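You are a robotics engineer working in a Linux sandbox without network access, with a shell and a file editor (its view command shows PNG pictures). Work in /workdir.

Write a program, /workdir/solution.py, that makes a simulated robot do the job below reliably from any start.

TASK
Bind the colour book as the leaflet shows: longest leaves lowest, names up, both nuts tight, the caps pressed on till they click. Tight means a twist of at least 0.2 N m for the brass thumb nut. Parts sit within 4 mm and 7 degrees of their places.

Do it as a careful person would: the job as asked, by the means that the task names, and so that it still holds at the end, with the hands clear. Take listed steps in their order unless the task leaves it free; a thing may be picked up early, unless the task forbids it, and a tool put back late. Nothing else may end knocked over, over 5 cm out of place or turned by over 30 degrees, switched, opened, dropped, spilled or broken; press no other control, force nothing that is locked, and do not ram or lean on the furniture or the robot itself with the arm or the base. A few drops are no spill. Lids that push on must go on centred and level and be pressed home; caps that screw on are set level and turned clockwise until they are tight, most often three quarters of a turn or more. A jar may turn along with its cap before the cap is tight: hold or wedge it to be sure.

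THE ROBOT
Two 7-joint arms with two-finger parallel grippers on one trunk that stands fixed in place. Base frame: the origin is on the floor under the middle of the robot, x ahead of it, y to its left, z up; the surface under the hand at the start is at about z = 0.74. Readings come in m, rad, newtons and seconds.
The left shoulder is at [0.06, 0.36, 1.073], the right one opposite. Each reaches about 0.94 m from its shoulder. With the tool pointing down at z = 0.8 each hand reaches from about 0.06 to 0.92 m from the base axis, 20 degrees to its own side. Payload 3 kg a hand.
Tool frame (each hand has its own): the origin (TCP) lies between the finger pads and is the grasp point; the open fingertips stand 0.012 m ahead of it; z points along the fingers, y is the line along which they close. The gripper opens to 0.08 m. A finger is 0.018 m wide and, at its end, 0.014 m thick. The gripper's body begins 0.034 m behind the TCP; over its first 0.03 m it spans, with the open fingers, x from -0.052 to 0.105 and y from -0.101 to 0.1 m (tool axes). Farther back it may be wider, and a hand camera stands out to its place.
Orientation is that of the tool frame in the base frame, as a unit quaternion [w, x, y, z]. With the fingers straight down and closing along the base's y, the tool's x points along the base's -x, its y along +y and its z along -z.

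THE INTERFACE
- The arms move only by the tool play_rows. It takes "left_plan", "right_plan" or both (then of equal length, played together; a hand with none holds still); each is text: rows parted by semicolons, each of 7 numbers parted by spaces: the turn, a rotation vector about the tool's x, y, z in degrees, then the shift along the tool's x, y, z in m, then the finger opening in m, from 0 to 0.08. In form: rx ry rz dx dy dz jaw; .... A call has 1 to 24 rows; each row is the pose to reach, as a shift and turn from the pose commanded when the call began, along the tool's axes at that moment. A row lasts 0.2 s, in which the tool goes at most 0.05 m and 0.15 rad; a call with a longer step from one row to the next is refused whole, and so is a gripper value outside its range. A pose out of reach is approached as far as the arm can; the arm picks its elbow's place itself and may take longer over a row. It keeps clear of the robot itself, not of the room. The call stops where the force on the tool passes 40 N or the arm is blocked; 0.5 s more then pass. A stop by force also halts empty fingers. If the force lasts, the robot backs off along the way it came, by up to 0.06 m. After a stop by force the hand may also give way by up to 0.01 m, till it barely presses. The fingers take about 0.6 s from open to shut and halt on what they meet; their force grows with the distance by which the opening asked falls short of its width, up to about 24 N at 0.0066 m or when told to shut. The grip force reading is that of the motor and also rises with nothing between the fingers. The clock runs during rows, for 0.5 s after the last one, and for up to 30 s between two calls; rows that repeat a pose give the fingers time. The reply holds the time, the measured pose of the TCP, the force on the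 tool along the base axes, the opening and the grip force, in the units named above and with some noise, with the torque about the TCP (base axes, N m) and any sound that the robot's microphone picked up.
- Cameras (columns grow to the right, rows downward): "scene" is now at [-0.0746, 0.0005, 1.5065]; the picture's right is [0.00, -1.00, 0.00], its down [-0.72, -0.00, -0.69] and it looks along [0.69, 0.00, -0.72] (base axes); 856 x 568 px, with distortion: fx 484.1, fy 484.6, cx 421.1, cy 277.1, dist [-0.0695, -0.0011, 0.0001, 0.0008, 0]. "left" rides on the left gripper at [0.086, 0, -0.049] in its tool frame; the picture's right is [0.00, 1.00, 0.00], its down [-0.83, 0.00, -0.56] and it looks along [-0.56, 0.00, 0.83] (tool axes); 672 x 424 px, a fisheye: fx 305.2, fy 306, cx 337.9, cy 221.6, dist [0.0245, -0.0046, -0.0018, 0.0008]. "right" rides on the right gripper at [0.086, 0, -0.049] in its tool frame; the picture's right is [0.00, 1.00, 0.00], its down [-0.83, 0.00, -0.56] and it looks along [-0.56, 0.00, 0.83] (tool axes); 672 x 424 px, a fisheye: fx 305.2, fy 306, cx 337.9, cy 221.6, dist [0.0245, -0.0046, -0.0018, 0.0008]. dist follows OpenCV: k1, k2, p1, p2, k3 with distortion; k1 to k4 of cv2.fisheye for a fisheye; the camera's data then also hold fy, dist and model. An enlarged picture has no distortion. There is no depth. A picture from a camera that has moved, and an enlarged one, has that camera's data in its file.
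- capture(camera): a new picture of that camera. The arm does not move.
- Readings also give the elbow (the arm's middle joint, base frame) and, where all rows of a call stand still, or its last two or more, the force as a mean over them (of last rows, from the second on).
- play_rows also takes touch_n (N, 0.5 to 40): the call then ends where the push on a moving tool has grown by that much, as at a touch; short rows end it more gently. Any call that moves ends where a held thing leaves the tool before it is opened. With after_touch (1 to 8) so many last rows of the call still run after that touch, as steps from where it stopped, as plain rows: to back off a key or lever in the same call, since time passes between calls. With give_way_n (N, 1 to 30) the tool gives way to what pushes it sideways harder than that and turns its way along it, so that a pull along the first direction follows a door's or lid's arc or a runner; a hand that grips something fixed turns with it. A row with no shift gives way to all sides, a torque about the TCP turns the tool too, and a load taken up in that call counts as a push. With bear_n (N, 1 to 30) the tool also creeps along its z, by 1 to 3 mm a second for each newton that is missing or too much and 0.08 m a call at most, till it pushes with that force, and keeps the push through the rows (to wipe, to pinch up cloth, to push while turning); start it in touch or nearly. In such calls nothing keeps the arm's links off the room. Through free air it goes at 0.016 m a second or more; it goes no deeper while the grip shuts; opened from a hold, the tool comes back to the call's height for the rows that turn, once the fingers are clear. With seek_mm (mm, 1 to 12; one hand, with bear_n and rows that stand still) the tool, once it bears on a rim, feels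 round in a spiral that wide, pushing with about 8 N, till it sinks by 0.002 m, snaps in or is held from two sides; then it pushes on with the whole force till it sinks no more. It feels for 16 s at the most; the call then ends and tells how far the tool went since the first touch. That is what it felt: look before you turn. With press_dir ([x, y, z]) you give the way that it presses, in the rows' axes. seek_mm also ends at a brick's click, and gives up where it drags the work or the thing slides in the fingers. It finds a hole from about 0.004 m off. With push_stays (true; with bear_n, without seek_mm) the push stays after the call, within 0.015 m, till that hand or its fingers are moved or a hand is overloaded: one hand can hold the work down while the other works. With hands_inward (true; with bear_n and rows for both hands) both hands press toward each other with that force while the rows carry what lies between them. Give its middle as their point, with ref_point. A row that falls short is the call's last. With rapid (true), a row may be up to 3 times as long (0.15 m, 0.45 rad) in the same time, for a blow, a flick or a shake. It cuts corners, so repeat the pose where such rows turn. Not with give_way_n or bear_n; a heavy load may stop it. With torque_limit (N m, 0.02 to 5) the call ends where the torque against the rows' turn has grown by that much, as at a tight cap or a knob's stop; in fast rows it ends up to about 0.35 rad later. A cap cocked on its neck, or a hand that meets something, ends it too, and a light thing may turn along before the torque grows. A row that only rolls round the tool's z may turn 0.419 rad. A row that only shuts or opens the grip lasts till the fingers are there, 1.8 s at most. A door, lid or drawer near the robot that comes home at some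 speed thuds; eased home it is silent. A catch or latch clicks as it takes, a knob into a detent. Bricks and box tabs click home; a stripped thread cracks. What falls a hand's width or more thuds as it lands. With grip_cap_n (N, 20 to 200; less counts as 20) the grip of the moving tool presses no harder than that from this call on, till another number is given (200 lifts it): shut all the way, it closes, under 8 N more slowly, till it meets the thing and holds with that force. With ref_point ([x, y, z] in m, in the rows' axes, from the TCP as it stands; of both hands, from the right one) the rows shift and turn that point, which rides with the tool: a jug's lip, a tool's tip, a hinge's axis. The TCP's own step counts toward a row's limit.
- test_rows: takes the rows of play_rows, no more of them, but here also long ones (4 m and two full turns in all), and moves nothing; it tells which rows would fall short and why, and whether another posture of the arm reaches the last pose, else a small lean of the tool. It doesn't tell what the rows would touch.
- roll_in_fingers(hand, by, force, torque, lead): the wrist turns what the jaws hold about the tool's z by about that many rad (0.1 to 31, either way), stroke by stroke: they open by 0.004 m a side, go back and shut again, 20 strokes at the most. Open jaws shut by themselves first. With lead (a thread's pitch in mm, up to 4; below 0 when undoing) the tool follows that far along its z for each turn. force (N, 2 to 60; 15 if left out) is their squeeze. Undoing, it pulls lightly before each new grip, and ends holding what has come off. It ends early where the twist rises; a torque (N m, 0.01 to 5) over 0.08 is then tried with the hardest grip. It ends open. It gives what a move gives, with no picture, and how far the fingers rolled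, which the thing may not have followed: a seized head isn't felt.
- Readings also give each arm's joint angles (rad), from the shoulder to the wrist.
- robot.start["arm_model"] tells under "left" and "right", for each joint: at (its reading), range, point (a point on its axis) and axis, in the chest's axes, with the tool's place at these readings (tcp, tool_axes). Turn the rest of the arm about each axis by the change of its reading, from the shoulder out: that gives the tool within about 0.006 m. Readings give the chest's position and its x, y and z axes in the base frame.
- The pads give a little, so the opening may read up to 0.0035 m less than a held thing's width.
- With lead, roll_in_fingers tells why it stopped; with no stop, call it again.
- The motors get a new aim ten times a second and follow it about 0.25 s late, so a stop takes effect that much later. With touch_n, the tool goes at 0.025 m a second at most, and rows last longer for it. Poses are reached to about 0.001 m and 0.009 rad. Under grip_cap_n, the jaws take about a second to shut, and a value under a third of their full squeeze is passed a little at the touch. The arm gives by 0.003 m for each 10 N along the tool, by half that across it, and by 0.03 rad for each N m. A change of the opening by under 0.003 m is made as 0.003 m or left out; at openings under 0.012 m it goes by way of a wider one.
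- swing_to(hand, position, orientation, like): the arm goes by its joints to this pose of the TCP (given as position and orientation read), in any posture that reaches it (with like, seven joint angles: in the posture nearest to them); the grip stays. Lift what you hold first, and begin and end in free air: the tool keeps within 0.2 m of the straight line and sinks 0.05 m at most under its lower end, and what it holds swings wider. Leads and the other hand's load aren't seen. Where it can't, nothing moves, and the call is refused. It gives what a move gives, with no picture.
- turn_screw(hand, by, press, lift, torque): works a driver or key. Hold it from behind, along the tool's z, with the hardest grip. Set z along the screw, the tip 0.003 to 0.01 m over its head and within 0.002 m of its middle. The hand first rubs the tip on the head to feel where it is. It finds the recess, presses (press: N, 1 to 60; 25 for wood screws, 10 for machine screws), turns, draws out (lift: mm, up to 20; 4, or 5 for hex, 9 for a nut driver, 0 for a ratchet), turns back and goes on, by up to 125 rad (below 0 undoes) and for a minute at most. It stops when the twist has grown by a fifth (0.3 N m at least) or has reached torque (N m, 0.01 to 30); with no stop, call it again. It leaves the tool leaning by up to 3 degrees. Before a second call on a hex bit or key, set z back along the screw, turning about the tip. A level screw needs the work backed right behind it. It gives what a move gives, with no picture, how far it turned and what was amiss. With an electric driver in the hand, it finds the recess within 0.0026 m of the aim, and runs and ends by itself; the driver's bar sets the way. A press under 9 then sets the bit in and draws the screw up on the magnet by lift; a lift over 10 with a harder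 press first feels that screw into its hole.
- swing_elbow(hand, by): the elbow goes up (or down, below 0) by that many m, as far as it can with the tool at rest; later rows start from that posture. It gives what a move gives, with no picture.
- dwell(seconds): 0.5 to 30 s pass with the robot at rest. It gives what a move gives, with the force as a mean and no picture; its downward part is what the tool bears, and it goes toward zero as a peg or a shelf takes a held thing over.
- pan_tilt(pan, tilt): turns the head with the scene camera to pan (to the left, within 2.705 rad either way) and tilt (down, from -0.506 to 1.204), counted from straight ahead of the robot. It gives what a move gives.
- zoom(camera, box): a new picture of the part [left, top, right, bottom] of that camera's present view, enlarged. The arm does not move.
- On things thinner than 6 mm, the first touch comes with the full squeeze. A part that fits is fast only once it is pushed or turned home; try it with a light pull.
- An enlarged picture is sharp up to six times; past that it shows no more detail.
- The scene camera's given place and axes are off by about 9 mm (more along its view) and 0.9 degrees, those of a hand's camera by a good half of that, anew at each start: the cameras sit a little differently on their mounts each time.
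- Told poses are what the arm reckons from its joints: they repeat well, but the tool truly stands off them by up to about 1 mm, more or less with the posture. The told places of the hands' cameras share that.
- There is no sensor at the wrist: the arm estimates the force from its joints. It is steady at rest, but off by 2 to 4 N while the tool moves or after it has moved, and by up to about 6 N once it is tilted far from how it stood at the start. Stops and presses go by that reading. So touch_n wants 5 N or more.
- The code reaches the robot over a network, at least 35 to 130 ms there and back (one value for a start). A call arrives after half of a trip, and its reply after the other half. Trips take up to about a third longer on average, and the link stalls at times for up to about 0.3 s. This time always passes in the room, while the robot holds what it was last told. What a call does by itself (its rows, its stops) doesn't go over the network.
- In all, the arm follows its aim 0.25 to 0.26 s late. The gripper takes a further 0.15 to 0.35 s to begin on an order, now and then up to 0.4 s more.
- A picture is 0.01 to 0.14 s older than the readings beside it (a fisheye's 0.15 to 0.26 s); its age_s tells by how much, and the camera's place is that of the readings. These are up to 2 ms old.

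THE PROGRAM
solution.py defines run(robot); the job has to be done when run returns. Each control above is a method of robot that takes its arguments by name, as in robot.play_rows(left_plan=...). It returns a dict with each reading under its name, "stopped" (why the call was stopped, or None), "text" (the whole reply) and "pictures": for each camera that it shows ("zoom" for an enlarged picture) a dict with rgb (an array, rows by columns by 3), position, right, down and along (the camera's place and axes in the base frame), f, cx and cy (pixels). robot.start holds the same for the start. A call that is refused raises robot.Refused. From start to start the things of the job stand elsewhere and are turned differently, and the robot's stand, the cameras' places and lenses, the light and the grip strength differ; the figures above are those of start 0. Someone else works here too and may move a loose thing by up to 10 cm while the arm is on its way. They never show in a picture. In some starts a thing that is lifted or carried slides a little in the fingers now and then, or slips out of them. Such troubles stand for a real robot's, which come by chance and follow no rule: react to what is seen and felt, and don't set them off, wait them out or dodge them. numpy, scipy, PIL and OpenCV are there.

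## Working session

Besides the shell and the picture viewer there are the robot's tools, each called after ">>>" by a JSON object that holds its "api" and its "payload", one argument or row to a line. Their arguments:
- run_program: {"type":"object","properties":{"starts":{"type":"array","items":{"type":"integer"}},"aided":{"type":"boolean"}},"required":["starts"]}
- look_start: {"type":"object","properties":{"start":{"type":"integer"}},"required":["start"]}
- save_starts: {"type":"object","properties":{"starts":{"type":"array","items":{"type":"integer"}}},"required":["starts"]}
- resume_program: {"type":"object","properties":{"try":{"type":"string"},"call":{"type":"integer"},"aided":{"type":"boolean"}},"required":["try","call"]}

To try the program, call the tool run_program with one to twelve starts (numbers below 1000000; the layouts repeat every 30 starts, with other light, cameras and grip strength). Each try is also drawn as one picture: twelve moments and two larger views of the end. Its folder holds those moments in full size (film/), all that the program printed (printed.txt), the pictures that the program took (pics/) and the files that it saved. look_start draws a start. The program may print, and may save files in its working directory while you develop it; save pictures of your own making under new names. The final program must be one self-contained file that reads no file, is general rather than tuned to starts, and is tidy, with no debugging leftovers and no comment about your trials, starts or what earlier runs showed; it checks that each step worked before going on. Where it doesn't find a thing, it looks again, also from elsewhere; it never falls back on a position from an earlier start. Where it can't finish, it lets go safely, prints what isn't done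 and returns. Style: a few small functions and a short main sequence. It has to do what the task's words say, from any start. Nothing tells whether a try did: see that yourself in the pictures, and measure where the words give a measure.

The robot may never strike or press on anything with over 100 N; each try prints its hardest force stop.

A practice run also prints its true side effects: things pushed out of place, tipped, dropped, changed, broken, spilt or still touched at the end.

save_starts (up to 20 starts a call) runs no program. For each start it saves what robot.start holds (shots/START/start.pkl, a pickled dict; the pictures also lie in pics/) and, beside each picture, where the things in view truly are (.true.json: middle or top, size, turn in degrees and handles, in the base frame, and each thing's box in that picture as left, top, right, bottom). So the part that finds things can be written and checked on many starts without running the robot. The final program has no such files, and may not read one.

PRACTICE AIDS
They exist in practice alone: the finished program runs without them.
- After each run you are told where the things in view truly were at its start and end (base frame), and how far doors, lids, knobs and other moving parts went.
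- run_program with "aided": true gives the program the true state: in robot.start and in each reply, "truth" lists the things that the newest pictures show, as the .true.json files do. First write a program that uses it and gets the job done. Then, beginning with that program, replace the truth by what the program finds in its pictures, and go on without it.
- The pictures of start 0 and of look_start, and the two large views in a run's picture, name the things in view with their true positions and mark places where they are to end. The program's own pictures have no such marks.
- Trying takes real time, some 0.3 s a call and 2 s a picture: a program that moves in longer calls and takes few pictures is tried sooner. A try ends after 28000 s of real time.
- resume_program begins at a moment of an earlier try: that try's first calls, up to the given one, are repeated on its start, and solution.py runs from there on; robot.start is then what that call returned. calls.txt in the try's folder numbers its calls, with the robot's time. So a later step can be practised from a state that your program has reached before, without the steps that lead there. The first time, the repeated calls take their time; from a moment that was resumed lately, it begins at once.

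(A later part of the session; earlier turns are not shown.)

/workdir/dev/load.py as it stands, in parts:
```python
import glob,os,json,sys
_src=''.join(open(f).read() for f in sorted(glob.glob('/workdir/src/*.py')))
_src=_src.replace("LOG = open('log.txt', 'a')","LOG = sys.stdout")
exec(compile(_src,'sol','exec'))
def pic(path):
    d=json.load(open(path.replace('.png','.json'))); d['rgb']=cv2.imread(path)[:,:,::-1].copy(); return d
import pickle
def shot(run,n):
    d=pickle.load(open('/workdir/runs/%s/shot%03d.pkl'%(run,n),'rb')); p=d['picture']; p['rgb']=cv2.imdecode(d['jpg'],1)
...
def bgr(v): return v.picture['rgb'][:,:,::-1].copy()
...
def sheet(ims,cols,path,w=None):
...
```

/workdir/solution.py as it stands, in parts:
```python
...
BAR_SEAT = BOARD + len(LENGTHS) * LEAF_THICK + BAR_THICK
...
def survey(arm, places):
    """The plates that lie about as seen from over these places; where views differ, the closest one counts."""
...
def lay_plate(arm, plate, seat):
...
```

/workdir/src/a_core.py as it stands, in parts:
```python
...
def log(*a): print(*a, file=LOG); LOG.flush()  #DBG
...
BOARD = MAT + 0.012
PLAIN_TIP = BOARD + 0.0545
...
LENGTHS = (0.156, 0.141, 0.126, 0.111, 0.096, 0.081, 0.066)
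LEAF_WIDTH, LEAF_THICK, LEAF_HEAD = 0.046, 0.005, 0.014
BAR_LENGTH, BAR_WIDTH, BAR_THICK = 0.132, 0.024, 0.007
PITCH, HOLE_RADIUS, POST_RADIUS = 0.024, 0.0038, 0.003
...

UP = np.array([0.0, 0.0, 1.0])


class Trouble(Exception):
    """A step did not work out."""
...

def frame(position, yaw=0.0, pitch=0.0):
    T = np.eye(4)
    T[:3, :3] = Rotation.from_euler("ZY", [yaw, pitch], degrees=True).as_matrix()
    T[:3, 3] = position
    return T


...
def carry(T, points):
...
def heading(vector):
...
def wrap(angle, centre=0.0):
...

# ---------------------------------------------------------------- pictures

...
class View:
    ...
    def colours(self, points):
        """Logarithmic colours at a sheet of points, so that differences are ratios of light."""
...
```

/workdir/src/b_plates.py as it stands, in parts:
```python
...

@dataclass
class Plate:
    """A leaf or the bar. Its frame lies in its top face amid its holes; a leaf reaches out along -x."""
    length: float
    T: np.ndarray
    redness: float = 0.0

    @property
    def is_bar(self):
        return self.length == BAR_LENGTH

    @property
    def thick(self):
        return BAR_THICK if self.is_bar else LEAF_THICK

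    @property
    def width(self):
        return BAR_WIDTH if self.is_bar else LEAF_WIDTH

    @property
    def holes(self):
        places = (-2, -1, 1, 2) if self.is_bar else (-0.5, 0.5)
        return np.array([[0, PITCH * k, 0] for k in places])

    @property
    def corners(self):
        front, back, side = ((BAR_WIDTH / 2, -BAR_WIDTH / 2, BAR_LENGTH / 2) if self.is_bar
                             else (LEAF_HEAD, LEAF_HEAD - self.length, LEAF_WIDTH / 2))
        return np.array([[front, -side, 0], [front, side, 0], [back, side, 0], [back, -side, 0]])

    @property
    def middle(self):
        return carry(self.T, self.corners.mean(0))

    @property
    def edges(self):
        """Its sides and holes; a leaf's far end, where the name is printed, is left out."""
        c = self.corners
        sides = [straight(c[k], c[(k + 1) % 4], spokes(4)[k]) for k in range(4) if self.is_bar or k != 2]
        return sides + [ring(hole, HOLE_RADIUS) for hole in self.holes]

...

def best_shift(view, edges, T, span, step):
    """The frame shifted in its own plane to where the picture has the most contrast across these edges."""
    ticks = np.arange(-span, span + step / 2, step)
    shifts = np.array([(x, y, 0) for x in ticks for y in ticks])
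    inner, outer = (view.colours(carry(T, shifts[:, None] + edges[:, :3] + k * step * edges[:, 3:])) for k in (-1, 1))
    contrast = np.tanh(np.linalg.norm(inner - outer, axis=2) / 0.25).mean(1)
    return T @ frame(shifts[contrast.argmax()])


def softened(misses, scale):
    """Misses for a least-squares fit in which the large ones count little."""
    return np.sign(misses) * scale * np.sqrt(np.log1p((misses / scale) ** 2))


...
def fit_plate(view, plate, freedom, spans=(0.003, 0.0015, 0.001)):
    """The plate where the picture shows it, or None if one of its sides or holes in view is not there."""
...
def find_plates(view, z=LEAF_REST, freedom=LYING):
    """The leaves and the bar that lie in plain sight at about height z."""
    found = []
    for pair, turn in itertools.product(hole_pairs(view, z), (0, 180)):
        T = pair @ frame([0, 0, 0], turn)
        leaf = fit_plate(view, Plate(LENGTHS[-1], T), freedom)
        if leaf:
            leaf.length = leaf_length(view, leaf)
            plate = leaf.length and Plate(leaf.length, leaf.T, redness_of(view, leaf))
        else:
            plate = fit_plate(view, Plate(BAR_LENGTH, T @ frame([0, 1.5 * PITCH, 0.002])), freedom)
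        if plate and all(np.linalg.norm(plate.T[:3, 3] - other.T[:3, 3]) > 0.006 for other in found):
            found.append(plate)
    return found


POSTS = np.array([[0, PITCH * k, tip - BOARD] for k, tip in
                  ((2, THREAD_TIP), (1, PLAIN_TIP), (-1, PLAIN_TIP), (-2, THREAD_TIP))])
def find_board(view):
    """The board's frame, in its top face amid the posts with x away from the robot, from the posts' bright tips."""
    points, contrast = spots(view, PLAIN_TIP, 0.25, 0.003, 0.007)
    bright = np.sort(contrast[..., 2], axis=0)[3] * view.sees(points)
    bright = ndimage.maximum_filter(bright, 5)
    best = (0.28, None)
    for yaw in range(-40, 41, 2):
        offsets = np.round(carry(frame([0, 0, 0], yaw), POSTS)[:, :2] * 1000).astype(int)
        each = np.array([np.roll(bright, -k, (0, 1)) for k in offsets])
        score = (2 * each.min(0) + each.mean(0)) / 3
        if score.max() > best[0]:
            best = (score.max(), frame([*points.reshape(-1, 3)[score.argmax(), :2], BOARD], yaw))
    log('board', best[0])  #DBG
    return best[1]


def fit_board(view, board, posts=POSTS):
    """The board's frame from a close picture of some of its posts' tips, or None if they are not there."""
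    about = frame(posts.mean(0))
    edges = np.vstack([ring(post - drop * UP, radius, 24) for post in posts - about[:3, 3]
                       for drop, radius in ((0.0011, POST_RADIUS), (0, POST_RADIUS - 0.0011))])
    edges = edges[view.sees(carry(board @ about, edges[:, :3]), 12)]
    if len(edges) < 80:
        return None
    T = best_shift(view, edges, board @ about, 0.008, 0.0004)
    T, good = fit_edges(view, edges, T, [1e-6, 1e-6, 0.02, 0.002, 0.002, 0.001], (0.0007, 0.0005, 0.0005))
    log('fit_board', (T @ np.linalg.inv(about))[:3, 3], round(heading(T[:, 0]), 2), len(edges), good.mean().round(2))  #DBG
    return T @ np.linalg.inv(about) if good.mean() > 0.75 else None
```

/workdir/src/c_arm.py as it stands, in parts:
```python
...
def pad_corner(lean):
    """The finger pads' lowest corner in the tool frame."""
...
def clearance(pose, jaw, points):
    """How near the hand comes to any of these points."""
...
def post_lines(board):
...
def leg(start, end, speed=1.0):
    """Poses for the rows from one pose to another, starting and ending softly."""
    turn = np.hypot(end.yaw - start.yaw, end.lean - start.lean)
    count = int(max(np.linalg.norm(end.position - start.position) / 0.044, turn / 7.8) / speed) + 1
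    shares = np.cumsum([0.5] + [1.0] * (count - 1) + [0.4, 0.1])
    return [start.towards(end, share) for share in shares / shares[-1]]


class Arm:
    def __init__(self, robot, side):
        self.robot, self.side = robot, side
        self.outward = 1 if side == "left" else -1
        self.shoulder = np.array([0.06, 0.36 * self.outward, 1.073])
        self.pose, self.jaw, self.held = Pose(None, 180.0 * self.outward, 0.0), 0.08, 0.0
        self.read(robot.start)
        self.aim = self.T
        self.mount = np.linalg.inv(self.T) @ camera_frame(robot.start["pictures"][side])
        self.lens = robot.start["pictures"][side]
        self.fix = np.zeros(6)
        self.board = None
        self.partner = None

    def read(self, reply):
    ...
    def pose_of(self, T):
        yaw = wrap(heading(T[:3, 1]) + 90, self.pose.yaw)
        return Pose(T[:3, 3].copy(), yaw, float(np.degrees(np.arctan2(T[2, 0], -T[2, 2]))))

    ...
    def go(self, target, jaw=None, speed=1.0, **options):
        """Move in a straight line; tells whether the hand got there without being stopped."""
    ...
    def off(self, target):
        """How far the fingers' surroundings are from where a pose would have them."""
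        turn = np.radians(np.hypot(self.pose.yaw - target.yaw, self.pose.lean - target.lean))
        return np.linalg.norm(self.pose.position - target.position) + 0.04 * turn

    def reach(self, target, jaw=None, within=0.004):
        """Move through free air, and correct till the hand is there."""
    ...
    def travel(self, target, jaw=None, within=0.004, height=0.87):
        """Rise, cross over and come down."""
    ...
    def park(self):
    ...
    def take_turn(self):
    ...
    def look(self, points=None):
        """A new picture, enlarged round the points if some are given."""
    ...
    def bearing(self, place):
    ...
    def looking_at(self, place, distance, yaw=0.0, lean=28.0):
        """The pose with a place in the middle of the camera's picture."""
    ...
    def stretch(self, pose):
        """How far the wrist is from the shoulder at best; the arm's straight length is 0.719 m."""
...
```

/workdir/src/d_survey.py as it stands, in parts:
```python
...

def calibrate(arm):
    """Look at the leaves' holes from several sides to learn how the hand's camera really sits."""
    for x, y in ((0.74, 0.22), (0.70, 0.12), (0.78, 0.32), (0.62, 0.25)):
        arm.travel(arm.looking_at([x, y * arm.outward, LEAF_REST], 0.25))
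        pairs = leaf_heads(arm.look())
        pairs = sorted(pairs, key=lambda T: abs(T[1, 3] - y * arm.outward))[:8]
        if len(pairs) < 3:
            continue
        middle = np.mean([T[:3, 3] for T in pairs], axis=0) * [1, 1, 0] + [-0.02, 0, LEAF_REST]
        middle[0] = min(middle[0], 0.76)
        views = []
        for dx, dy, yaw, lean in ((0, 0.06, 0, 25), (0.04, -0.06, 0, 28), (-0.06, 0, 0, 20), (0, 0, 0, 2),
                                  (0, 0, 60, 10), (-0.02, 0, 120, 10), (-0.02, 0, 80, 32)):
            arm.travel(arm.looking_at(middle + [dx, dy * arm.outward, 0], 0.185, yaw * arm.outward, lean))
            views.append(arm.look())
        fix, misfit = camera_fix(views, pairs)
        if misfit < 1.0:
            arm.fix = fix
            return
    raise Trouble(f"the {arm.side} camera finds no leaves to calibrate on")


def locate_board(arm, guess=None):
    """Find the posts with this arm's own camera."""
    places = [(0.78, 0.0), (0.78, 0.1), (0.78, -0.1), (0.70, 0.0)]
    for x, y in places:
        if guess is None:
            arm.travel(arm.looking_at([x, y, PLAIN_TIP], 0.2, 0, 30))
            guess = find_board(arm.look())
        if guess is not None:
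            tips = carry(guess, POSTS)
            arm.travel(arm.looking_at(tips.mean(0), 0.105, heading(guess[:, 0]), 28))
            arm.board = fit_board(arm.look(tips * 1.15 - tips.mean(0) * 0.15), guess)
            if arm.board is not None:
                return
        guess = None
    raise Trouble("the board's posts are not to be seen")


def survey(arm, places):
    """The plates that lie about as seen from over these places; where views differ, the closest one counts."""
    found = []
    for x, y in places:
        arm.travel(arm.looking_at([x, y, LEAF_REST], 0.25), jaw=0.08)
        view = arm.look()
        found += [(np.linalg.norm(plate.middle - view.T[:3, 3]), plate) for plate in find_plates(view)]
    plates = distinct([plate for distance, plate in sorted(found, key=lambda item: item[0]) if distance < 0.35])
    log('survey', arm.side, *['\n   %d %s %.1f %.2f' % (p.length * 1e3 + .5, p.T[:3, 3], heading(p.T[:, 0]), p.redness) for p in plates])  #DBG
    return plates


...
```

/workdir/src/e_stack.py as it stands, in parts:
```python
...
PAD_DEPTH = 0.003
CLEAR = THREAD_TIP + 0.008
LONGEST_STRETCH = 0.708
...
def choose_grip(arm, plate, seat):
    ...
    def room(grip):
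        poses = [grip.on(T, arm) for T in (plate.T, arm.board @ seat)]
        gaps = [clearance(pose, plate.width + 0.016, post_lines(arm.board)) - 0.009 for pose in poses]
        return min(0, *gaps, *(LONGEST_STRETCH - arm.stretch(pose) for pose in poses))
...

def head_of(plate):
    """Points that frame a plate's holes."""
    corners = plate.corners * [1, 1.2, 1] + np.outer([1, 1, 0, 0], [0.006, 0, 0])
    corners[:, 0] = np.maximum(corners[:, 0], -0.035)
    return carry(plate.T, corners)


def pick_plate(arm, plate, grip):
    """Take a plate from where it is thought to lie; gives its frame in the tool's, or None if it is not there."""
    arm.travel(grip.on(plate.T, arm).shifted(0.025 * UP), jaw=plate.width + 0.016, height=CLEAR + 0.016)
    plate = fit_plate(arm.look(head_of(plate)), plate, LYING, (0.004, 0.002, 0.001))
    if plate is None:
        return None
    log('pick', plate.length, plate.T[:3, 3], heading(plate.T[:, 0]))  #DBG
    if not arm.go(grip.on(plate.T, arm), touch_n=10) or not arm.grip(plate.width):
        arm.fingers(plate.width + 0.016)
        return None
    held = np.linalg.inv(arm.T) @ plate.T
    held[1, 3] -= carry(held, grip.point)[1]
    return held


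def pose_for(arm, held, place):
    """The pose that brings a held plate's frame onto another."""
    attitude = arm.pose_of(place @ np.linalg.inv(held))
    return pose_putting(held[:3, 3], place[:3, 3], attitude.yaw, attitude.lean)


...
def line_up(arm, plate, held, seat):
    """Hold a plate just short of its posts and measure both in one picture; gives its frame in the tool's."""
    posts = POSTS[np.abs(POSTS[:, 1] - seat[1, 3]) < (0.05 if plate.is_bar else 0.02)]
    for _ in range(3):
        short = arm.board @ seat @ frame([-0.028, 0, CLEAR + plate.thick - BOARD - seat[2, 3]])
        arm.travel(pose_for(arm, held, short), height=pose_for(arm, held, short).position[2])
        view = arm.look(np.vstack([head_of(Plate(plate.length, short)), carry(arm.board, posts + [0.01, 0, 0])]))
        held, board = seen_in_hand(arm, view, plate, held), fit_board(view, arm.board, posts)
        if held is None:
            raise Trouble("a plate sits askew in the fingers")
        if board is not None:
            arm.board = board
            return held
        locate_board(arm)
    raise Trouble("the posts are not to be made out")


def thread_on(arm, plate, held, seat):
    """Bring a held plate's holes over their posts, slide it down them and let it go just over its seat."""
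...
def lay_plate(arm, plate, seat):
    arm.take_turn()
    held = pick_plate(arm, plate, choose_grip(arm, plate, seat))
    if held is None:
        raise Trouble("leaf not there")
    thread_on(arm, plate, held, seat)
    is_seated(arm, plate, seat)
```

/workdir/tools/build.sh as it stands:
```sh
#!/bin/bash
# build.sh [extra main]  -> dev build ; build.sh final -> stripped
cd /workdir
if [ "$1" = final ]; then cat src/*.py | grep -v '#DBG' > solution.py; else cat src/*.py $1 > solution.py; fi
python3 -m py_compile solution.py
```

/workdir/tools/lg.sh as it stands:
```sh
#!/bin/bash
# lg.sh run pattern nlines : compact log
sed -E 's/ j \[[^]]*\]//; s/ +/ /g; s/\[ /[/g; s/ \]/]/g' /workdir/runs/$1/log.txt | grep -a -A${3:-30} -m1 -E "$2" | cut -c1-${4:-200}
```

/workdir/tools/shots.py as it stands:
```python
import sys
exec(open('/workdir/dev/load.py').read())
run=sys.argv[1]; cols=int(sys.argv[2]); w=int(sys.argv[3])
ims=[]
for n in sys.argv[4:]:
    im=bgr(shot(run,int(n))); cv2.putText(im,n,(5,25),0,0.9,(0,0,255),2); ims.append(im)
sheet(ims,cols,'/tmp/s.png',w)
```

View /tmp/s.png

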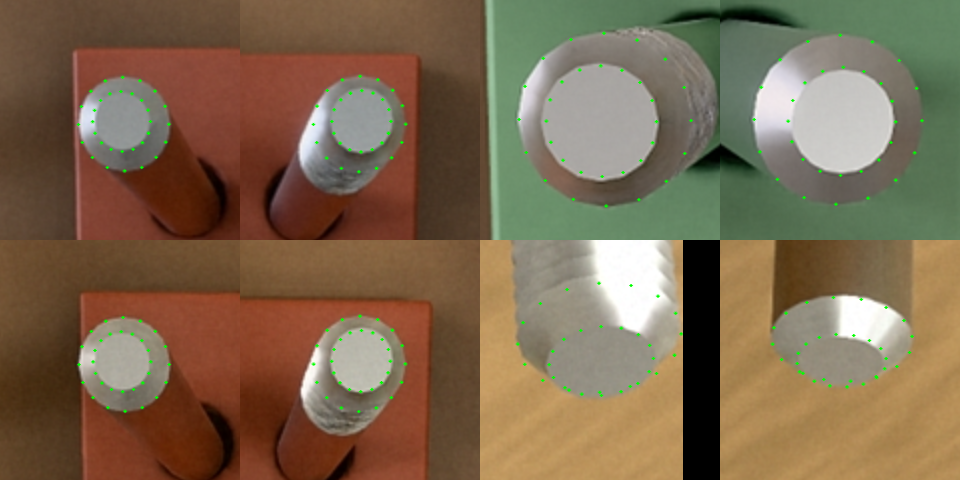

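```bash
cd /workdir && python3 - <<'E'
s=open('src/a_core.py').read()
s=s.replace("LEAF_WIDTH, LEAF_THICK, LEAF_HEAD = 0.046, 0.005, 0.014","LEAF_WIDTH, LEAF_THICK, LEAF_HEAD = 0.0454, 0.005, 0.014")
open('src/a_core.py','w').write(s)
s=open('src/b_plates.py').read()
s=s.replace('''    """The board's frame, in its top face amid the posts with x away from the robot, from the posts' bright tips."""''','''    """How well four bright tips stand in a row, and the board's frame: in its top face, x away from the robot."""''')
s=s.replace("    best = (0.28, None)\n","    best = (0.0, None)\n").replace("    return best[1]\n","    return best\n")
s=s.replace("((0.0011, POST_RADIUS), (0, POST_RADIUS - 0.0011))","((0.0013, POST_RADIUS), (0, POST_RADIUS - 0.00115))")
open('src/b_plates.py','w').write(s)
s=open('src/d_survey.py').read()
a=s.index('def locate_board'); b=s.index('def survey')
s=s[:a]+'''def spot_board(arm):
    """Look for the posts from one place after another, and keep the clearest sight of them."""
    best = (0.3, None)
    for x, y in ((0.76, 0.0), (0.76, 0.12), (0.76, -0.12), (0.68, 0.05), (0.68, -0.05)):
        arm.travel(arm.looking_at([x, y, PLAIN_TIP], 0.2, 0, 30))
        best = max(best, find_board(arm.look()), key=lambda found: found[0])
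        if best[0] > 0.5:
            break
    if best[1] is None:
        raise Trouble("the board's posts are not to be seen")
    arm.board = best[1]


def locate_board(arm):
    """Measure the posts from close by with this arm's own camera."""
    for _ in range(3):
        if arm.board is not None:
            tips = carry(arm.board, POSTS)
            arm.travel(arm.looking_at(tips.mean(0), 0.105, heading(arm.board[:, 0]), 28))
            arm.board = fit_board(arm.look(tips * 1.25 - tips.mean(0) * 0.25), arm.board)
            if arm.board is not None:
                return
        spot_board(arm)
    raise Trouble("the board's posts are not to be made out")


'''+s[b:]
s=s.replace('''                calibrate(arm)
                locate_board(arm, arm.partner.board)
''','''                calibrate(arm)
                arm.board = arm.partner.board
                locate_board(arm)
''')
open('src/d_survey.py','w').write(s)
s=open('src/e_stack.py').read()
s=s.replace("        locate_board(arm)\n","        spot_board(arm)\n")
open('src/e_stack.py','w').write(s)
E
tools/build.sh dev/m2.py
cat > tools/brief.sh <<'E'
#!/bin/bash
grep -a -E "${2:-fit_board|in hand|LEAF|BAR|seated|^board|stopped|^grip}" /workdir/runs/$1/log.txt | sed -n '/LEAF\|BAR/,$p' | sed -E 's/([0-9]\.[0-9])[0-9]{3}([] ])/\1\2/g' | tr -s ' ' | tr '\n' '|' | sed 's/LEAF/\nLEAF/g; s/BAR/\nBAR/'; echo
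E
chmod +x tools/brief.sh
```

```text
(no output)
```

>>> {"api": "run_program", "payload": {
  "starts": [0,2]
}}

```text
start 0: the program crashed; ended at 53 s after 34 calls; force stops 0; side effects: none; picture: runs/015_start0/film.png
truly, at the start (base frame, m): clay shade leaf middle [0.796, 0.372, 0.759], turned -90.0 degrees; sage shade leaf middle [0.653, 0.372, 0.759], turned -90.0 degrees; pine shade leaf middle [0.781, 0.298, 0.759], turned -90.0 degrees; mist shade leaf middle [0.638, 0.298, 0.759], turned -90.0 degrees; peach shade leaf middle [0.819, 0.224, 0.759], turned -90.0 degrees; brick shade leaf middle [0.676, 0.224, 0.759], turned -90.0 degrees; moss shade leaf middle [0.804, 0.15, 0.759], turned -90.0 degrees; amber shade leaf middle [0.661, 0.15, 0.759], turned -90.0 degrees; willow shade leaf middle [0.818, -0.11, 0.759], turned -90.0 degrees; ivy shade leaf middle [0.675, -0.11, 0.759], turned -90.0 degrees; rust shade leaf middle [0.781, -0.184, 0.759], turned -90.0 degrees; shell shade leaf middle [0.638, -0.184, 0.759], turned -90.0 degrees; fern shade leaf middle [0.796, -0.258, 0.759], turned -90.0 degrees; apricot shade leaf middle [0.653, -0.258, 0.759], turned -90.0 degrees; clamp bar middle [0.588, 0.02, 0.76], turned -90.0 degrees; brass thumb nut middle [0.747, -0.371, 0.756], turned 157.0 degrees
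truly, at the end (base frame, m): clay shade leaf middle [0.796, 0.372, 0.759], turned -90.0 degrees; sage shade leaf middle [0.653, 0.372, 0.759], turned -90.0 degrees; pine shade leaf middle [0.781, 0.298, 0.759], turned -90.0 degrees; mist shade leaf middle [0.638, 0.298, 0.759], turned -90.0 degrees; peach shade leaf middle [0.819, 0.224, 0.759], turned -90.0 degrees; brick shade leaf middle [0.676, 0.224, 0.759], turned -90.0 degrees; moss shade leaf middle [0.804, 0.15, 0.759], turned -90.0 degrees; amber shade leaf middle [0.661, 0.15, 0.759], turned -90.0 degrees; willow shade leaf middle [0.818, -0.11, 0.759], turned -90.0 degrees; ivy shade leaf middle [0.675, -0.11, 0.759], turned -90.0 degrees; rust shade leaf middle [0.781, -0.184, 0.759], turned -90.0 degrees; shell shade leaf middle [0.638, -0.184, 0.759], turned -90.0 degrees; fern shade leaf middle [0.796, -0.258, 0.759], turned -90.0 degrees; apricot shade leaf middle [0.653, -0.258, 0.759], turned -90.0 degrees; clamp bar middle [0.588, 0.02, 0.76], turned -90.0 degrees; brass thumb nut middle [0.747, -0.371, 0.756], turned 157.0 degrees
Traceback (most recent call last):
  File "solution.py", line 845, in run
    pairs = take_stock((left, right))
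  File "solution.py", line 704, in take_stock
    locate_board(arm)
    ~~~~~~~~~~~~^^^^^
  File "solution.py", line 672, in locate_board
    raise Trouble("the board's posts are not to be made out")
<run_path>.Trouble: the board's posts are not to be made out

start 2: the program crashed; ended at 456 s after 289 calls; force stops 0; side effects: book bar is still touched; picture: runs/015_start2/film.png
truly, at the start (base frame, m): clay shade leaf middle [0.846, 0.422, 0.759], turned -90.0 degrees; sage shade leaf middle [0.703, 0.422, 0.759], turned -90.0 degrees; pine shade leaf middle [0.831, 0.348, 0.759], turned -90.0 degrees; mist shade leaf middle [0.688, 0.348, 0.759], turned -90.0 degrees; peach shade leaf middle [0.869, 0.274, 0.759], turned -90.0 degrees; brick shade leaf middle [0.726, 0.274, 0.759], turned -90.0 degrees; moss shade leaf middle [0.854, 0.2, 0.759], turned -90.0 degrees; amber shade leaf middle [0.711, 0.2, 0.759], turned -90.0 degrees; willow shade leaf middle [0.868, -0.06, 0.759], turned -90.0 degrees; ivy shade leaf middle [0.725, -0.06, 0.759], turned -90.0 degrees; rust shade leaf middle [0.831, -0.134, 0.759], turned -90.0 degrees; shell shade leaf middle [0.688, -0.134, 0.759], turned -90.0 degrees; fern shade leaf middle [0.846, -0.208, 0.759], turned -90.0 degrees; apricot shade leaf middle [0.703, -0.208, 0.759], turned -90.0 degrees; clamp bar middle [0.638, 0.07, 0.76], turned -90.0 degrees; brass thumb nut middle [0.86, -0.339, 0.751], turned 54.0 degrees
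truly, at the end (base frame, m): clay shade leaf middle [0.787, 0.035, 0.773], turned -90.0 degrees; sage shade leaf middle [0.801, 0.107, 0.783], turned -90.0 degrees; pine shade leaf middle [0.772, 0.107, 0.763], turned -90.0 degrees; mist shade leaf middle [0.817, 0.108, 0.793], turned -90.0 degrees; peach shade leaf middle [0.809, 0.036, 0.788], turned -90.0 degrees; brick shade leaf middle [0.779, 0.035, 0.768], turned -90.0 degrees; moss shade leaf middle [0.794, 0.107, 0.778], turned -90.0 degrees; amber shade leaf middle [0.794, 0.035, 0.778], turned -90.0 degrees; willow shade leaf middle [0.809, 0.107, 0.788], turned -90.0 degrees; ivy shade leaf middle [0.779, 0.106, 0.768], turned -90.0 degrees; rust shade leaf middle [0.772, 0.035, 0.763], turned -90.0 degrees; shell shade leaf middle [0.817, 0.035, 0.793], turned -90.0 degrees; fern shade leaf middle [0.787, 0.107, 0.773], turned -90.0 degrees; apricot shade leaf middle [0.802, 0.034, 0.783], turned -90.0 degrees; clamp bar middle [0.805, 0.073, 0.826], turned -90.0 degrees; brass thumb nut middle [0.86, -0.341, 0.75], turned 57.0 degrees
Traceback (most recent call last):
  File "solution.py", line 857, in run
    lay_plate(arm, bar, frame([0, 0, BAR_SEAT - BOARD]))
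    ~~~~~~~~~^^^^^^^^^^^^^^^^^^^^^^^^^^^^^^^^^^^^^^^^^^^
  File "solution.py", line 838, in lay_plate
    thread_on(arm, plate, held, seat)
    ~~~~~~~~~^^^^^^^^^^^^^^^^^^^^^^^^
  File "solution.py", line 810, in thread_on
    held = line_up(arm, plate, held, seat)
  File "solution.py", line 799, in line_up
    raise Trouble("a plate sits askew in the fingers")
<run_path>.Trouble: a plate sits askew in the fingers
```

```bash
cd /workdir && grep -a -E 'board|shot|calib' runs/015_start0/log.txt | tr '\n' '|'; echo; tools/brief.sh 015_start2 'fit_board|LEAF|BAR|stopped|^grip' | cut -c1-260; tools/lg.sh 015_start2 BAR 30 | grep -v '^ [0-9]'; ls runs/015_start2/shot* | tail -1
```

```text
  shot 1|  shot 2|  shot 3|  shot 4|  shot 5|  shot 6|  shot 7|  shot 8|calib 82 [ 0.4872 -0.386   0.3256] [ 1.1375 -0.2612 -3.1215 -0.5626] 0.20504605504515894|  shot 9|board 0.63713354|  shot 10|fit_board [0.7816 0.02   0.7601] -1.25 192 0.61|  shot 11|board 0.6508092|  shot 12|fit_board [0.7818 0.0198 0.7599] -1.52 192 0.59|  shot 13|board 0.6486409|

LEAF 0 -1 right|grip Grip(point=array([-0.05 , 0. , -0.008]), turn=0.0, lean=25) 0|fit_board [0.8 0.0 0.7] -0.12 96 1.0|
LEAF 0 1 left|grip Grip(point=array([-0.05 , 0. , -0.008]), turn=0.0, lean=25) 0|fit_board [0.8 0.0 0.7] 0.3 96 1.0|
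LEAF 1 -1 left|grip Grip(point=array([-0.05 , 0. , -0.008]), turn=0.0, lean=25) 0|fit_board [0.8 0.0 0.7] 0.02 96 0.99|
LEAF 1 1 right|grip Grip(point=array([-0.068, 0. , -0.008]), turn=0.0, lean=25) 0|fit_board [0.8 0.0 0.7] 0.28 96 0.99|
LEAF 2 1 right|grip Grip(point=array([-0.068, 0. , -0.008]), turn=0.0, lean=25) 0|fit_board [0.8 0.07 0.7] 0.34 96 0.96|
LEAF 2 -1 left|grip Grip(point=array([-0.05 , 0. , -0.008]), turn=0.0, lean=25) 0|fit_board [0.8 0.0 0.761 ] -0.04 96 0.99|
LEAF 3 1 left|grip Grip(point=array([-0.0825, 0. , -0.008 ]), turn=0.0, lean=25) 0|fit_board [0.833 0.0 0.7] 0.49 96 0.94|
LEAF 3 -1 left|grip Grip(point=array([-0.0465, 0. , -0.008 ]), turn=0.0, lean=25) 0|fit_board [0.8 0.0 0.7] -0.01 96 0.99|
LEAF 4 1 left|grip Grip(point=array([-0.039, 0. , -0.008]), turn=0.0, lean=25) 0|fit_board [0.8 0.071 0.7] 0.26 96 0.99|
LEAF 4 -1 right|grip Grip(point=array([-0.039, 0. , -0.008]), turn=0.0, lean=25) 0|fit_board [0.8 0.0 0.7] 0.15 96 0.97|
LEAF 5 1 right|grip Grip(point=array([-0.0615, 0. , -0.008 ]), turn=0.0, lean=40) -0.004731248965873985|fit_board [0.832 0.0 0.7] 0.52 96 1.0|
LEAF 5 -1 left|grip Grip(point=array([-0.0315, 0. , -0.008 ]), turn=0.0, lean=25) 0|fit_board [0.8 0.0 0.7] 0.2 96 0.98|
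LEAF 6 1 left|grip Grip(point=array([-0.024, 0. , -0.008]), turn=0.0, lean=25) 0|fit_board [0.8 0.0 0.7] 0.16 96 0.97|
LEAF 6 -1 right|grip Grip(point=array([-0.024, 0. , -0.008]), turn=0.0, lean=25) 0|fit_board [0.8 0.0 0.7] 0.28 96 0.99|
BAR|grip Grip(point=array([ 0. , 0.036, -0.01 ]), turn=np.float64(90.0), lean=-19) -0.0037067333378872913|fit_board [0.8 0.0 0.7] 0.08 91 0.85|
BAR
 l 12 err [0.4 -0.7 -0.3] 0.2 0.0 at [0.6176 0.072 0.9194] 0 28 f [-0.2 -1.7 -1.8] w 0.0799 439.7 
 shot 80
survey left 
grip Grip(point=array([0. , 0.036, -0.01]), turn=np.float64(90.0), lean=-19) -0.0037067333378872913
 l 17 err [0.3 0.1 0.] 0.1 0.1 at [0.6392 0.1032 0.841] 90 -19 f [-0.8 -1.5 0.1] w 0.04 446.9 
 l 5 err [0.2 -0.1 -0.1] 0.1 0.1 at [0.6391 0.103 0.7932] 90 -19 f [0.9 -1.3 -1.3] w 0.04 448.5 
 shot 81
pick 0.132 [0.6389 0.0683 0.7624] 0.03723855187081151
 l 4 err [0.3 -0.4 0.5] 0.2 0.1 at [0.6392 0.0996 0.768] 90 -19 f [1.3 -1.2 0.5] w 0.04 450.7 {'touch_n': 10} 
 l 2 err [-0.6 -0.3 -0.] -0.3 0.1 at [0.6383 0.0997 0.7675] 90 -19 f [-2.1 -2.4 -1.7] w 0.0259 452.1 
 l 5 err [0.4 0.3 0.6] 0.0 0.0 at [0.6387 0.1 0.8377] 90 -19 f [-1.4 -2.9 -2.2] w 0.0238 453.7 
 l 7 err [0.3 -0.2 -0.7] -0.0 -0.1 at [0.8049 0.1023 0.8364] 90 -19 f [-0.7 -0.6 -0.6] w 0.0238 455.7 
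 shot 82
 in hand None [0.92 0.08 0.27 0. 0.72 0.22 0.25 0.41]
fit_board [0.8361 0.0725 0.7613] 0.08 91 0.85
runs/015_start2/shot082.pkl
```

```bash
cd /workdir && python3 - <<'E'
exec(open('/workdir/dev/load.py').read())
ims=[bgr(shot('015_start2',n)) for n in (81,82)]+[bgr(shot('015_start0',10))]
sheet(ims,3,'/tmp/s.png',500)
E
tools/lg.sh 015_start2 'LEAF 5 1' 24 | cut -c1-150; grep -a fit_board runs/015_start2/log.txt | tail -6
```

```text
LEAF 5 1 right
grip Grip(point=array([-0.0615, 0. , -0.008]), turn=0.0, lean=40) -0.004731248965873985
 r 6 err [0.1 0.1 0.1] 0.3 -0.0 at [0.8317 -0.059 0.8411] 0 40 f [-1.8 -1.2 -1.2] w 0.061 337.7 
 r 5 err [0.4 0.1 0.1] 0.3 -0.0 at [0.832 -0.059 0.7951] 0 40 f [-1.4 -0.9 -0.5] w 0.061 339.4 
 shot 64
pick 0.081 [0.8941 -0.0596 0.7631] 0.04345893992445291
 r 4 err [0.6 -0.5 -0.5] -0.1 -0.0 at [0.8317 -0.0602 0.7705] 0 40 f [-1.9 -2.9 -0.8] w 0.061 341.4 {'touch_n': 10} 
 r 2 err [0.6 -0.1 -0.5] -0.1 -0.0 at [0.8317 -0.0598 0.7705] 0 40 f [-1.8 -2.3 -0.1] w 0.0451 343.3 
 r 5 err [-0.3 0.4 -0.6] 0.0 0.0 at [0.8314 -0.0594 0.8376] 0 40 f [-0.6 -1.5 -1.9] w 0.0451 345.0 
 r 8 err [0.5 0. 0.6] -0.1 -0.2 at [0.7417 0.1062 0.8388] 0 40 f [-0.3 -1.9 -1.] w 0.0451 347.2 
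 shot 65
 in hand [-0.0614 0.8102 -0.4121 0.0562 -0.491 -0.22] [1. 1. 1. 1. 1.]
fit_board [0.832 0.0704 0.7615] 0.52 96 1.0
 r 4 err [0.1 -0. 0.3] -0.1 0.0 at [0.7692 0.1058 0.8339] 1 41 f [-1.1 -1.1 -1.4] w 0.0451 348.9 
 r 6 err [0.2 0.2 0.3] -0.1 0.0 at [0.7693 0.106 0.8249] 1 41 f [-0.8 -2.4 2.2] w 0.0451 350.7 {'touch_n': 8} 
 shot 66
 in hand [-0.035 0.1331 -0.0458 0.0608 0.2299 0.0368] [1. 1. 1. 1. 1.]
 r 6 err [-0.2 0.3 0.3] -0.1 0.0 at [0.7689 0.1061 0.8034] 1 41 f [-0.7 -0.2 -1.8] w 0.0451 352.9 {'touch_n': 10} 
 r 2 err [-0.1 0.3 0.4] -0.1 0.0 at [0.769 0.1061 0.8035] 1 41 f [-0.8 -0.2 -1.6] w 0.0521 354.6 
 r 4 err [0. -0. -0.2] -0.1 0.0 at [0.7691 0.1058 0.8408] 1 41 f [-3.1 -1.6 -0.6] w 0.0521 356.1 
 shot 67
 seated [0.0086 0.55 -0.2879 -0.1121 0.3982 1.0031] [1. 1. 1. 0.88 0.88]
LEAF 5 -1 left
 r 7 err [-0.2 0.2 0.3] 0.1 0.1 at [0.7689 0.106 0.9803] 1 41 f [-1.5 -1.3 -1.5] w 0.0521 358.2 
 r 17 err [-0.4 -0.3 -0.5] 0.1 -0.1 at [0.5496 -0.4403 0.9795] -40 10 f [-0.1 -1.8 -2.8] w 0.0521 362.3 
fit_board [0.8318 0.0704 0.7615] 0.15 96 0.97
fit_board [0.832  0.0704 0.7615] 0.52 96 1.0
fit_board [0.8326 0.0711 0.7608] 0.2 96 0.98
fit_board [0.8327 0.0711 0.7605] 0.16 96 0.97
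fit_board [0.8312 0.0705 0.7619] 0.28 96 0.99
fit_board [0.8361 0.0725 0.7613] 0.08 91 0.85
```

View /tmp/s.png

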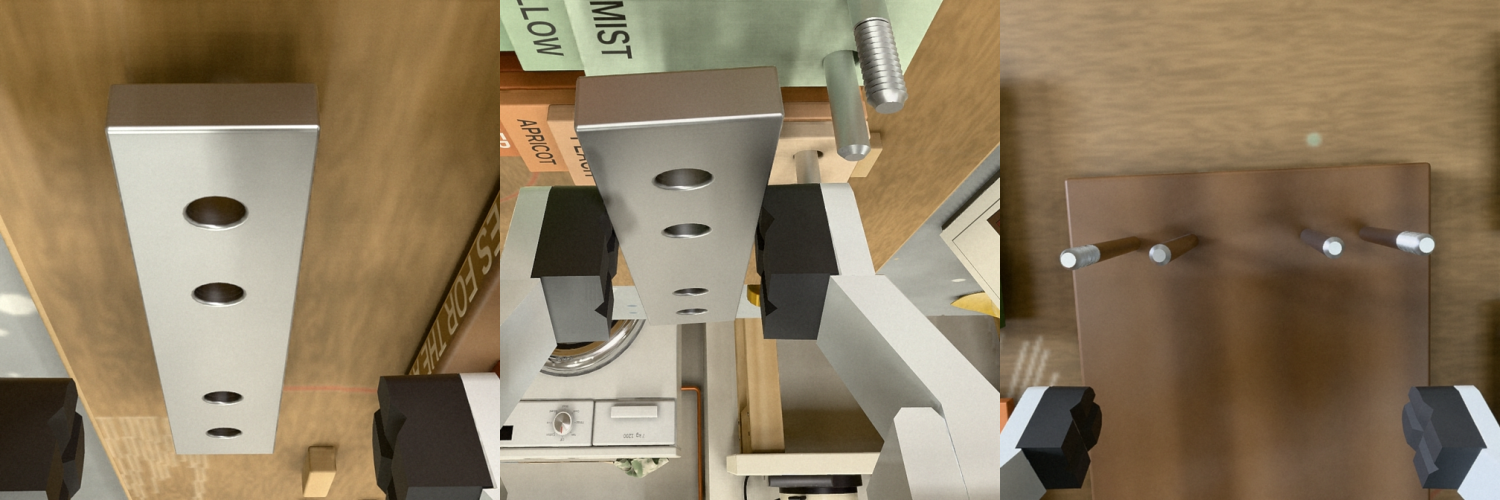

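```bash
cd /workdir && python3 - <<'E'
s=open('src/a_core.py').read()
s=s.replace('''def frame(position, yaw=0.0, pitch=0.0):
    T = np.eye(4)
    T[:3, :3] = Rotation.from_euler("ZY", [yaw, pitch], degrees=True).as_matrix()''','''def frame(position, yaw=0.0, pitch=0.0, roll=0.0):
    T = np.eye(4)
    T[:3, :3] = Rotation.from_euler("ZXY", [yaw, roll, pitch], degrees=True).as_matrix()''')
a=s.index('@dataclass\nclass Pose'); b=s.index('# ---------------------------------------------------------------- pictures')
s=s[:a]+'''@dataclass
class Pose:
    """Where a hand is to be; roll is the slope of the line along which its fingers close."""
    position: np.ndarray
    yaw: float
    lean: float
    roll: float = 0.0

    @property
    def angles(self):
        return np.array([self.yaw, self.lean, self.roll])

    @property
    def matrix(self):
        return frame(self.position, self.yaw, -self.lean, self.roll) @ FINGERS_DOWN

    def shifted(self, step):
        return Pose(self.position + step, *self.angles)

    def at_height(self, z):
        return self.shifted((z - self.position[2]) * UP)

    def towards(self, other, share):
        return Pose(self.position + share * (other.position - self.position),
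                    *self.angles + share * (other.angles - self.angles))


def pose_putting(point, place, *angles):
    """The pose that brings a point of the tool frame to a place."""
    return Pose(place - carry(Pose(np.zeros(3), *angles).matrix, point), *angles)


'''+s[b:]
s=s.replace('''UP = np.array([0.0, 0.0, 1.0])
''','''UP = np.array([0.0, 0.0, 1.0])
FINGERS_DOWN = np.diag([1.0, -1.0, -1.0, 1.0])
''')
open('src/a_core.py','w').write(s)

s=open('src/c_arm.py').read()
s=s.replace("    turn = np.hypot(end.yaw - start.yaw, end.lean - start.lean)\n","    turn = np.linalg.norm(end.angles - start.angles)\n")
s=s.replace("turn / 7.8)","turn / 7.6)")
s=s.replace('''        yaw = wrap(heading(T[:3, 1]) + 90, self.pose.yaw)
        return Pose(T[:3, 3].copy(), yaw, float(np.degrees(np.arctan2(T[2, 0], -T[2, 2]))))''','''        yaw, roll, pitch = Rotation.from_matrix((T @ FINGERS_DOWN)[:3, :3]).as_euler("ZXY", degrees=True)
        return Pose(T[:3, 3].copy(), wrap(yaw, self.pose.yaw), -pitch, roll)''')
s=s.replace("turn = np.radians(np.hypot(self.pose.yaw - target.yaw, self.pose.lean - target.lean))","turn = np.radians(np.linalg.norm(self.pose.angles - target.angles))")
open('src/c_arm.py','w').write(s)

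s=open('src/b_plates.py').read()
a=s.index('def best_shift'); b=s.index('def softened')
s=s[:a]+'''def best_shift(view, edges, T, span, step, turn=0.0):
    """The frame shifted and turned in its own plane to where the picture has most contrast across these edges."""
    ticks = np.arange(-span, span + step / 2, step)
    shifts = np.array([(x, y, 0) for x in ticks for y in ticks])
    turns = int(np.radians(turn) * np.abs(edges[:, :2]).max() / step / 2 + 0.5)
    best = (0.0, T)
    for turned in (T @ frame([0, 0, 0], yaw) for yaw in np.linspace(-turn, turn, 2 * turns + 1) * bool(turns)):
        inner, outer = (view.colours(carry(turned, shifts[:, None] + edges[:, :3] + k * step * edges[:, 3:]))
                        for k in (-1, 1))
        contrast = np.tanh(np.linalg.norm(inner - outer, axis=2) / 0.25).mean(1)
        if contrast.max() > best[0]:
            best = (contrast.max(), turned @ frame(shifts[contrast.argmax()]))
    log('contrast', round(best[0], 2))  #DBG
    return best[1]


'''+s[b:]
s=s.replace("best_shift(view, edges, board @ about, 0.008, 0.0004)","best_shift(view, edges, board @ about, 0.008, 0.0004, 5)")
open('src/b_plates.py','w').write(s)

s=open('src/e_stack.py').read()
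a=s.index('@dataclass\nclass Grip'); b=s.index('def head_of')
s=s[:a]+'''@dataclass
class Grip:
    """Where the pads' lowest corner takes a plate (in its frame), and the hand's yaw from the plate's, and lean.

    The tip is how far the plate's far edge is raised at its seat, which lets the arm reach farther."""
    point: np.ndarray
    turn: float
    lean: float
    tip: float = 0.0

    def on(self, T, arm):
        attitude = arm.pose_of(T @ Pose(np.zeros(3), self.turn, self.lean).matrix)
        yaw = wrap(attitude.yaw, arm.bearing(T[:3, 3]) + 140 * arm.outward)
        return pose_putting(pad_corner(attitude.lean), carry(T, self.point), yaw, attitude.lean, attitude.roll)

    def at(self, seat):
        return seat @ frame([0, 0, 0], pitch=-self.tip)


def grips_for(plate, arm):
    """Ways to hold a plate by its long sides, the handiest first."""
    depth = -plate.thick - PAD_DEPTH
    if plate.is_bar:
        return [Grip(np.array([0, 0, depth]), -90 * arm.outward, lean, tip) for tip in (0, 3, 6) for lean in (25, 33, 40)]
    handy = min(plate.length / 2 - LEAF_HEAD, 0.045) + 0.005
    return [Grip(np.array([-back, 0, depth]), 0.0, lean) for lean in (25, 33, 40)
            for back in np.arange(handy, plate.length - LEAF_HEAD - 0.003, 0.006)]


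def choose_grip(arm, plate, seat):
    """The first grip that is in reach and clear of the posts, both where the plate lies and at its seat."""
    def room(grip):
        poses = [grip.on(T, arm) for T in (plate.T, arm.board @ grip.at(seat))]
        gaps = [clearance(pose, plate.gape, post_lines(arm.board)) - 0.009 for pose in poses]
        return min(0, *gaps, *(LONGEST_STRETCH - arm.stretch(pose) for pose in poses))
    grip = max(grips_for(plate, arm), key=room)  #DBG
    log('grip', grip.point, grip.lean, grip.tip, round(room(grip), 4))  #DBG
    return max(grips_for(plate, arm), key=room)


'''+s[b:]
s=s.replace("plate.width + 0.016","plate.gape")
s=s.replace("    return pose_putting(held[:3, 3], place[:3, 3], attitude.yaw, attitude.lean)","    return attitude")
s=s.replace('''    attitude = arm.pose_of(place @ np.linalg.inv(held))
    return attitude''','''    return arm.pose_of(place @ np.linalg.inv(held))''')
s=s.replace('''    held = pick_plate(arm, plate, choose_grip(arm, plate, seat))
''','''    grip = choose_grip(arm, plate, seat)
    held = pick_plate(arm, plate, grip)
''').replace("    thread_on(arm, plate, held, seat)\n    is_seated","    thread_on(arm, plate, held, grip.at(seat))\n    is_seated")
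s=s.replace("short = arm.board @ seat @ frame([-0.028, 0, CLEAR + plate.thick - BOARD - seat[2, 3]])","short = arm.board @ frame([-0.028, 0, CLEAR + plate.thick - BOARD - seat[2, 3]]) @ seat")
s=s.replace('''    if not arm.go(grip.on(plate.T, arm), touch_n=10)''','''    arm.reach(grip.on(plate.T, arm).shifted(0.014 * UP), within=0.002)
    if not arm.go(grip.on(plate.T, arm), touch_n=10)''')
open('src/e_stack.py','w').write(s)
s=open('src/b_plates.py').read()
s=s.replace('''    @property
    def holes(self):''','''    @property
    def gape(self):
        """How wide the fingers open for it; there is little room between the bar and the board."""
        return self.width + (0.006 if self.is_bar else 0.014)

    @property
    def holes(self):''')
s=s.replace('''            plate = fit_plate(view, Plate(BAR_LENGTH, T @ frame([0, 1.5 * PITCH, 0.002])), freedom)
''','''            T = T @ frame([0, 1.5 * PITCH, 0.002]) @ frame([0, 0, 0], 180 * (T[0, 0] < 0))
            plate = fit_plate(view, Plate(BAR_LENGTH, T), freedom)
''')
open('src/b_plates.py','w').write(s)
E
python3 - <<'E'
exec(open('/workdir/dev/load.py').read())
for yaw in (-4,-2,2):
    t=time.time(); fit_board(shot('015_start0',10),frame([.78,.022,.7605],yaw)); print(time.time()-t)
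fit_board(shot('015_start0',10),frame([.76,.022,.7605],0))
fit_board(shot('014_start0',45),frame([.782,.021,.7605],0),POSTS[2:])
fit_board(shot('014_start0',45),frame([.782,.033,.7605],0),POSTS[2:])
fit_board(shot('014_start0',45),frame([.765,.021,.7605],0),POSTS[2:])
fit_board(shot('015_start2',82),frame([.832,.071,.7605],0))
E
grep -n "" runs/015_start2/calls.txt | sed -n '272,280p' | cut -c1-120
```

```text
contrast 0.82
fit_board [0.7809 0.0199 0.7596] 0.14 192 0.92
0.6244831085205078
contrast 0.8
fit_board [0.7809 0.0199 0.7595] 0.14 192 0.92
0.6543967723846436
contrast 0.81
fit_board [0.7809 0.0199 0.7596] 0.14 192 0.92
0.6129257678985596
contrast 0.29
fit_board [0.7684 0.0172 0.7601] 3.69 192 0.21
contrast 0.89
fit_board [0.7817 0.0204 0.76  ] 0.29 96 0.95
contrast 0.78
fit_board [0.7792 0.0402 0.7601] -3.16 96 0.81
contrast 0.46
fit_board [0.7684 0.0247 0.7609] 5.37 96 0.45
contrast 0.77
fit_board [0.836  0.0726 0.7613] -0.04 89 0.85
272:272 425.9 s play_rows
273:273 426.0 s zoom
274:274 427.8 s play_rows
275:275 429.2 s play_rows
276:276 430.6 s play_rows
277:277 430.7 s zoom
278:278 432.8 s play_rows
279:279 436.6 s play_rows
280:280 439.7 s play_rows
```

```bash
cd /workdir && sed -i 's/Pose(None, 180.0 \* self.outward, 0.0)/Pose(None, 140.0 * self.outward, 0.0)/' src/c_arm.py && cat > tools/res.sh <<'E'
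#!/bin/bash
# res.sh run main.py : dev build whose run() starts from a resumed moment; calibration is taken from that run's log
cd /workdir
python3 - "$1" > /tmp/state.py <<'P'
import sys,re,numpy as np
L=open(f'/workdir/runs/{sys.argv[1]}/log.txt',errors='replace').read()
c=re.findall(r'calib \d+ \[(.*?)\] \[(.*?)\]',L)
fx=[list(np.radians(np.array(a.split(),float)))+list(np.array(b.split(),float)[:3]/1e3) for a,b in c]
b=re.findall(r'fit_board \[(.*?)\] (\S+)',L)[-1]
print('\n\nFIX =',[[float(v) for v in f] for f in fx]); print('BOARD0 =',[float(v) for v in b[0].split()],',',b[1])
print('''
class Resumed:
    def __init__(self, robot):
        self.r = robot
        self.start = dict(robot.capture(camera='left'))
        self.start['pictures'] = {**self.start['pictures'], **robot.capture(camera='right')['pictures']}
        self.start = {**robot.dwell(seconds=0.5), 'pictures': self.start['pictures']}
    def __getattr__(self, k): return getattr(self.r, k)

def resumed(robot):
    robot = Resumed(robot)
    left, right = Arm(robot, 'left'), Arm(robot, 'right')
    left.partner, right.partner = right, left
    for arm, fix in zip((left, right), FIX):
        arm.fix, arm.board, arm.jaw = np.array(fix), frame(*BOARD0), round(arm.width, 3)
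    return left, right
''')
P
cat src/*.py /tmp/state.py $2 > solution.py; python3 -m py_compile solution.py
E
chmod +x tools/res.sh; cat > dev/m4.py <<'E'


def run(robot):
    left, right = resumed(robot)
    arm = left if left.board[1, 3] > 0 else right
    arm.take_turn()
    locate_board(arm)
    log('BAR')
    bar = [p for p in survey(arm, [(arm.board[0, 3] - 0.19, arm.board[1, 3])]) if p.is_bar][0]
    lay_plate(arm, bar, frame([0, 0, BAR_SEAT - BOARD]))
    arm.park()
E
tools/res.sh 015_start2 dev/m4.py
```

```text
(no output)
```

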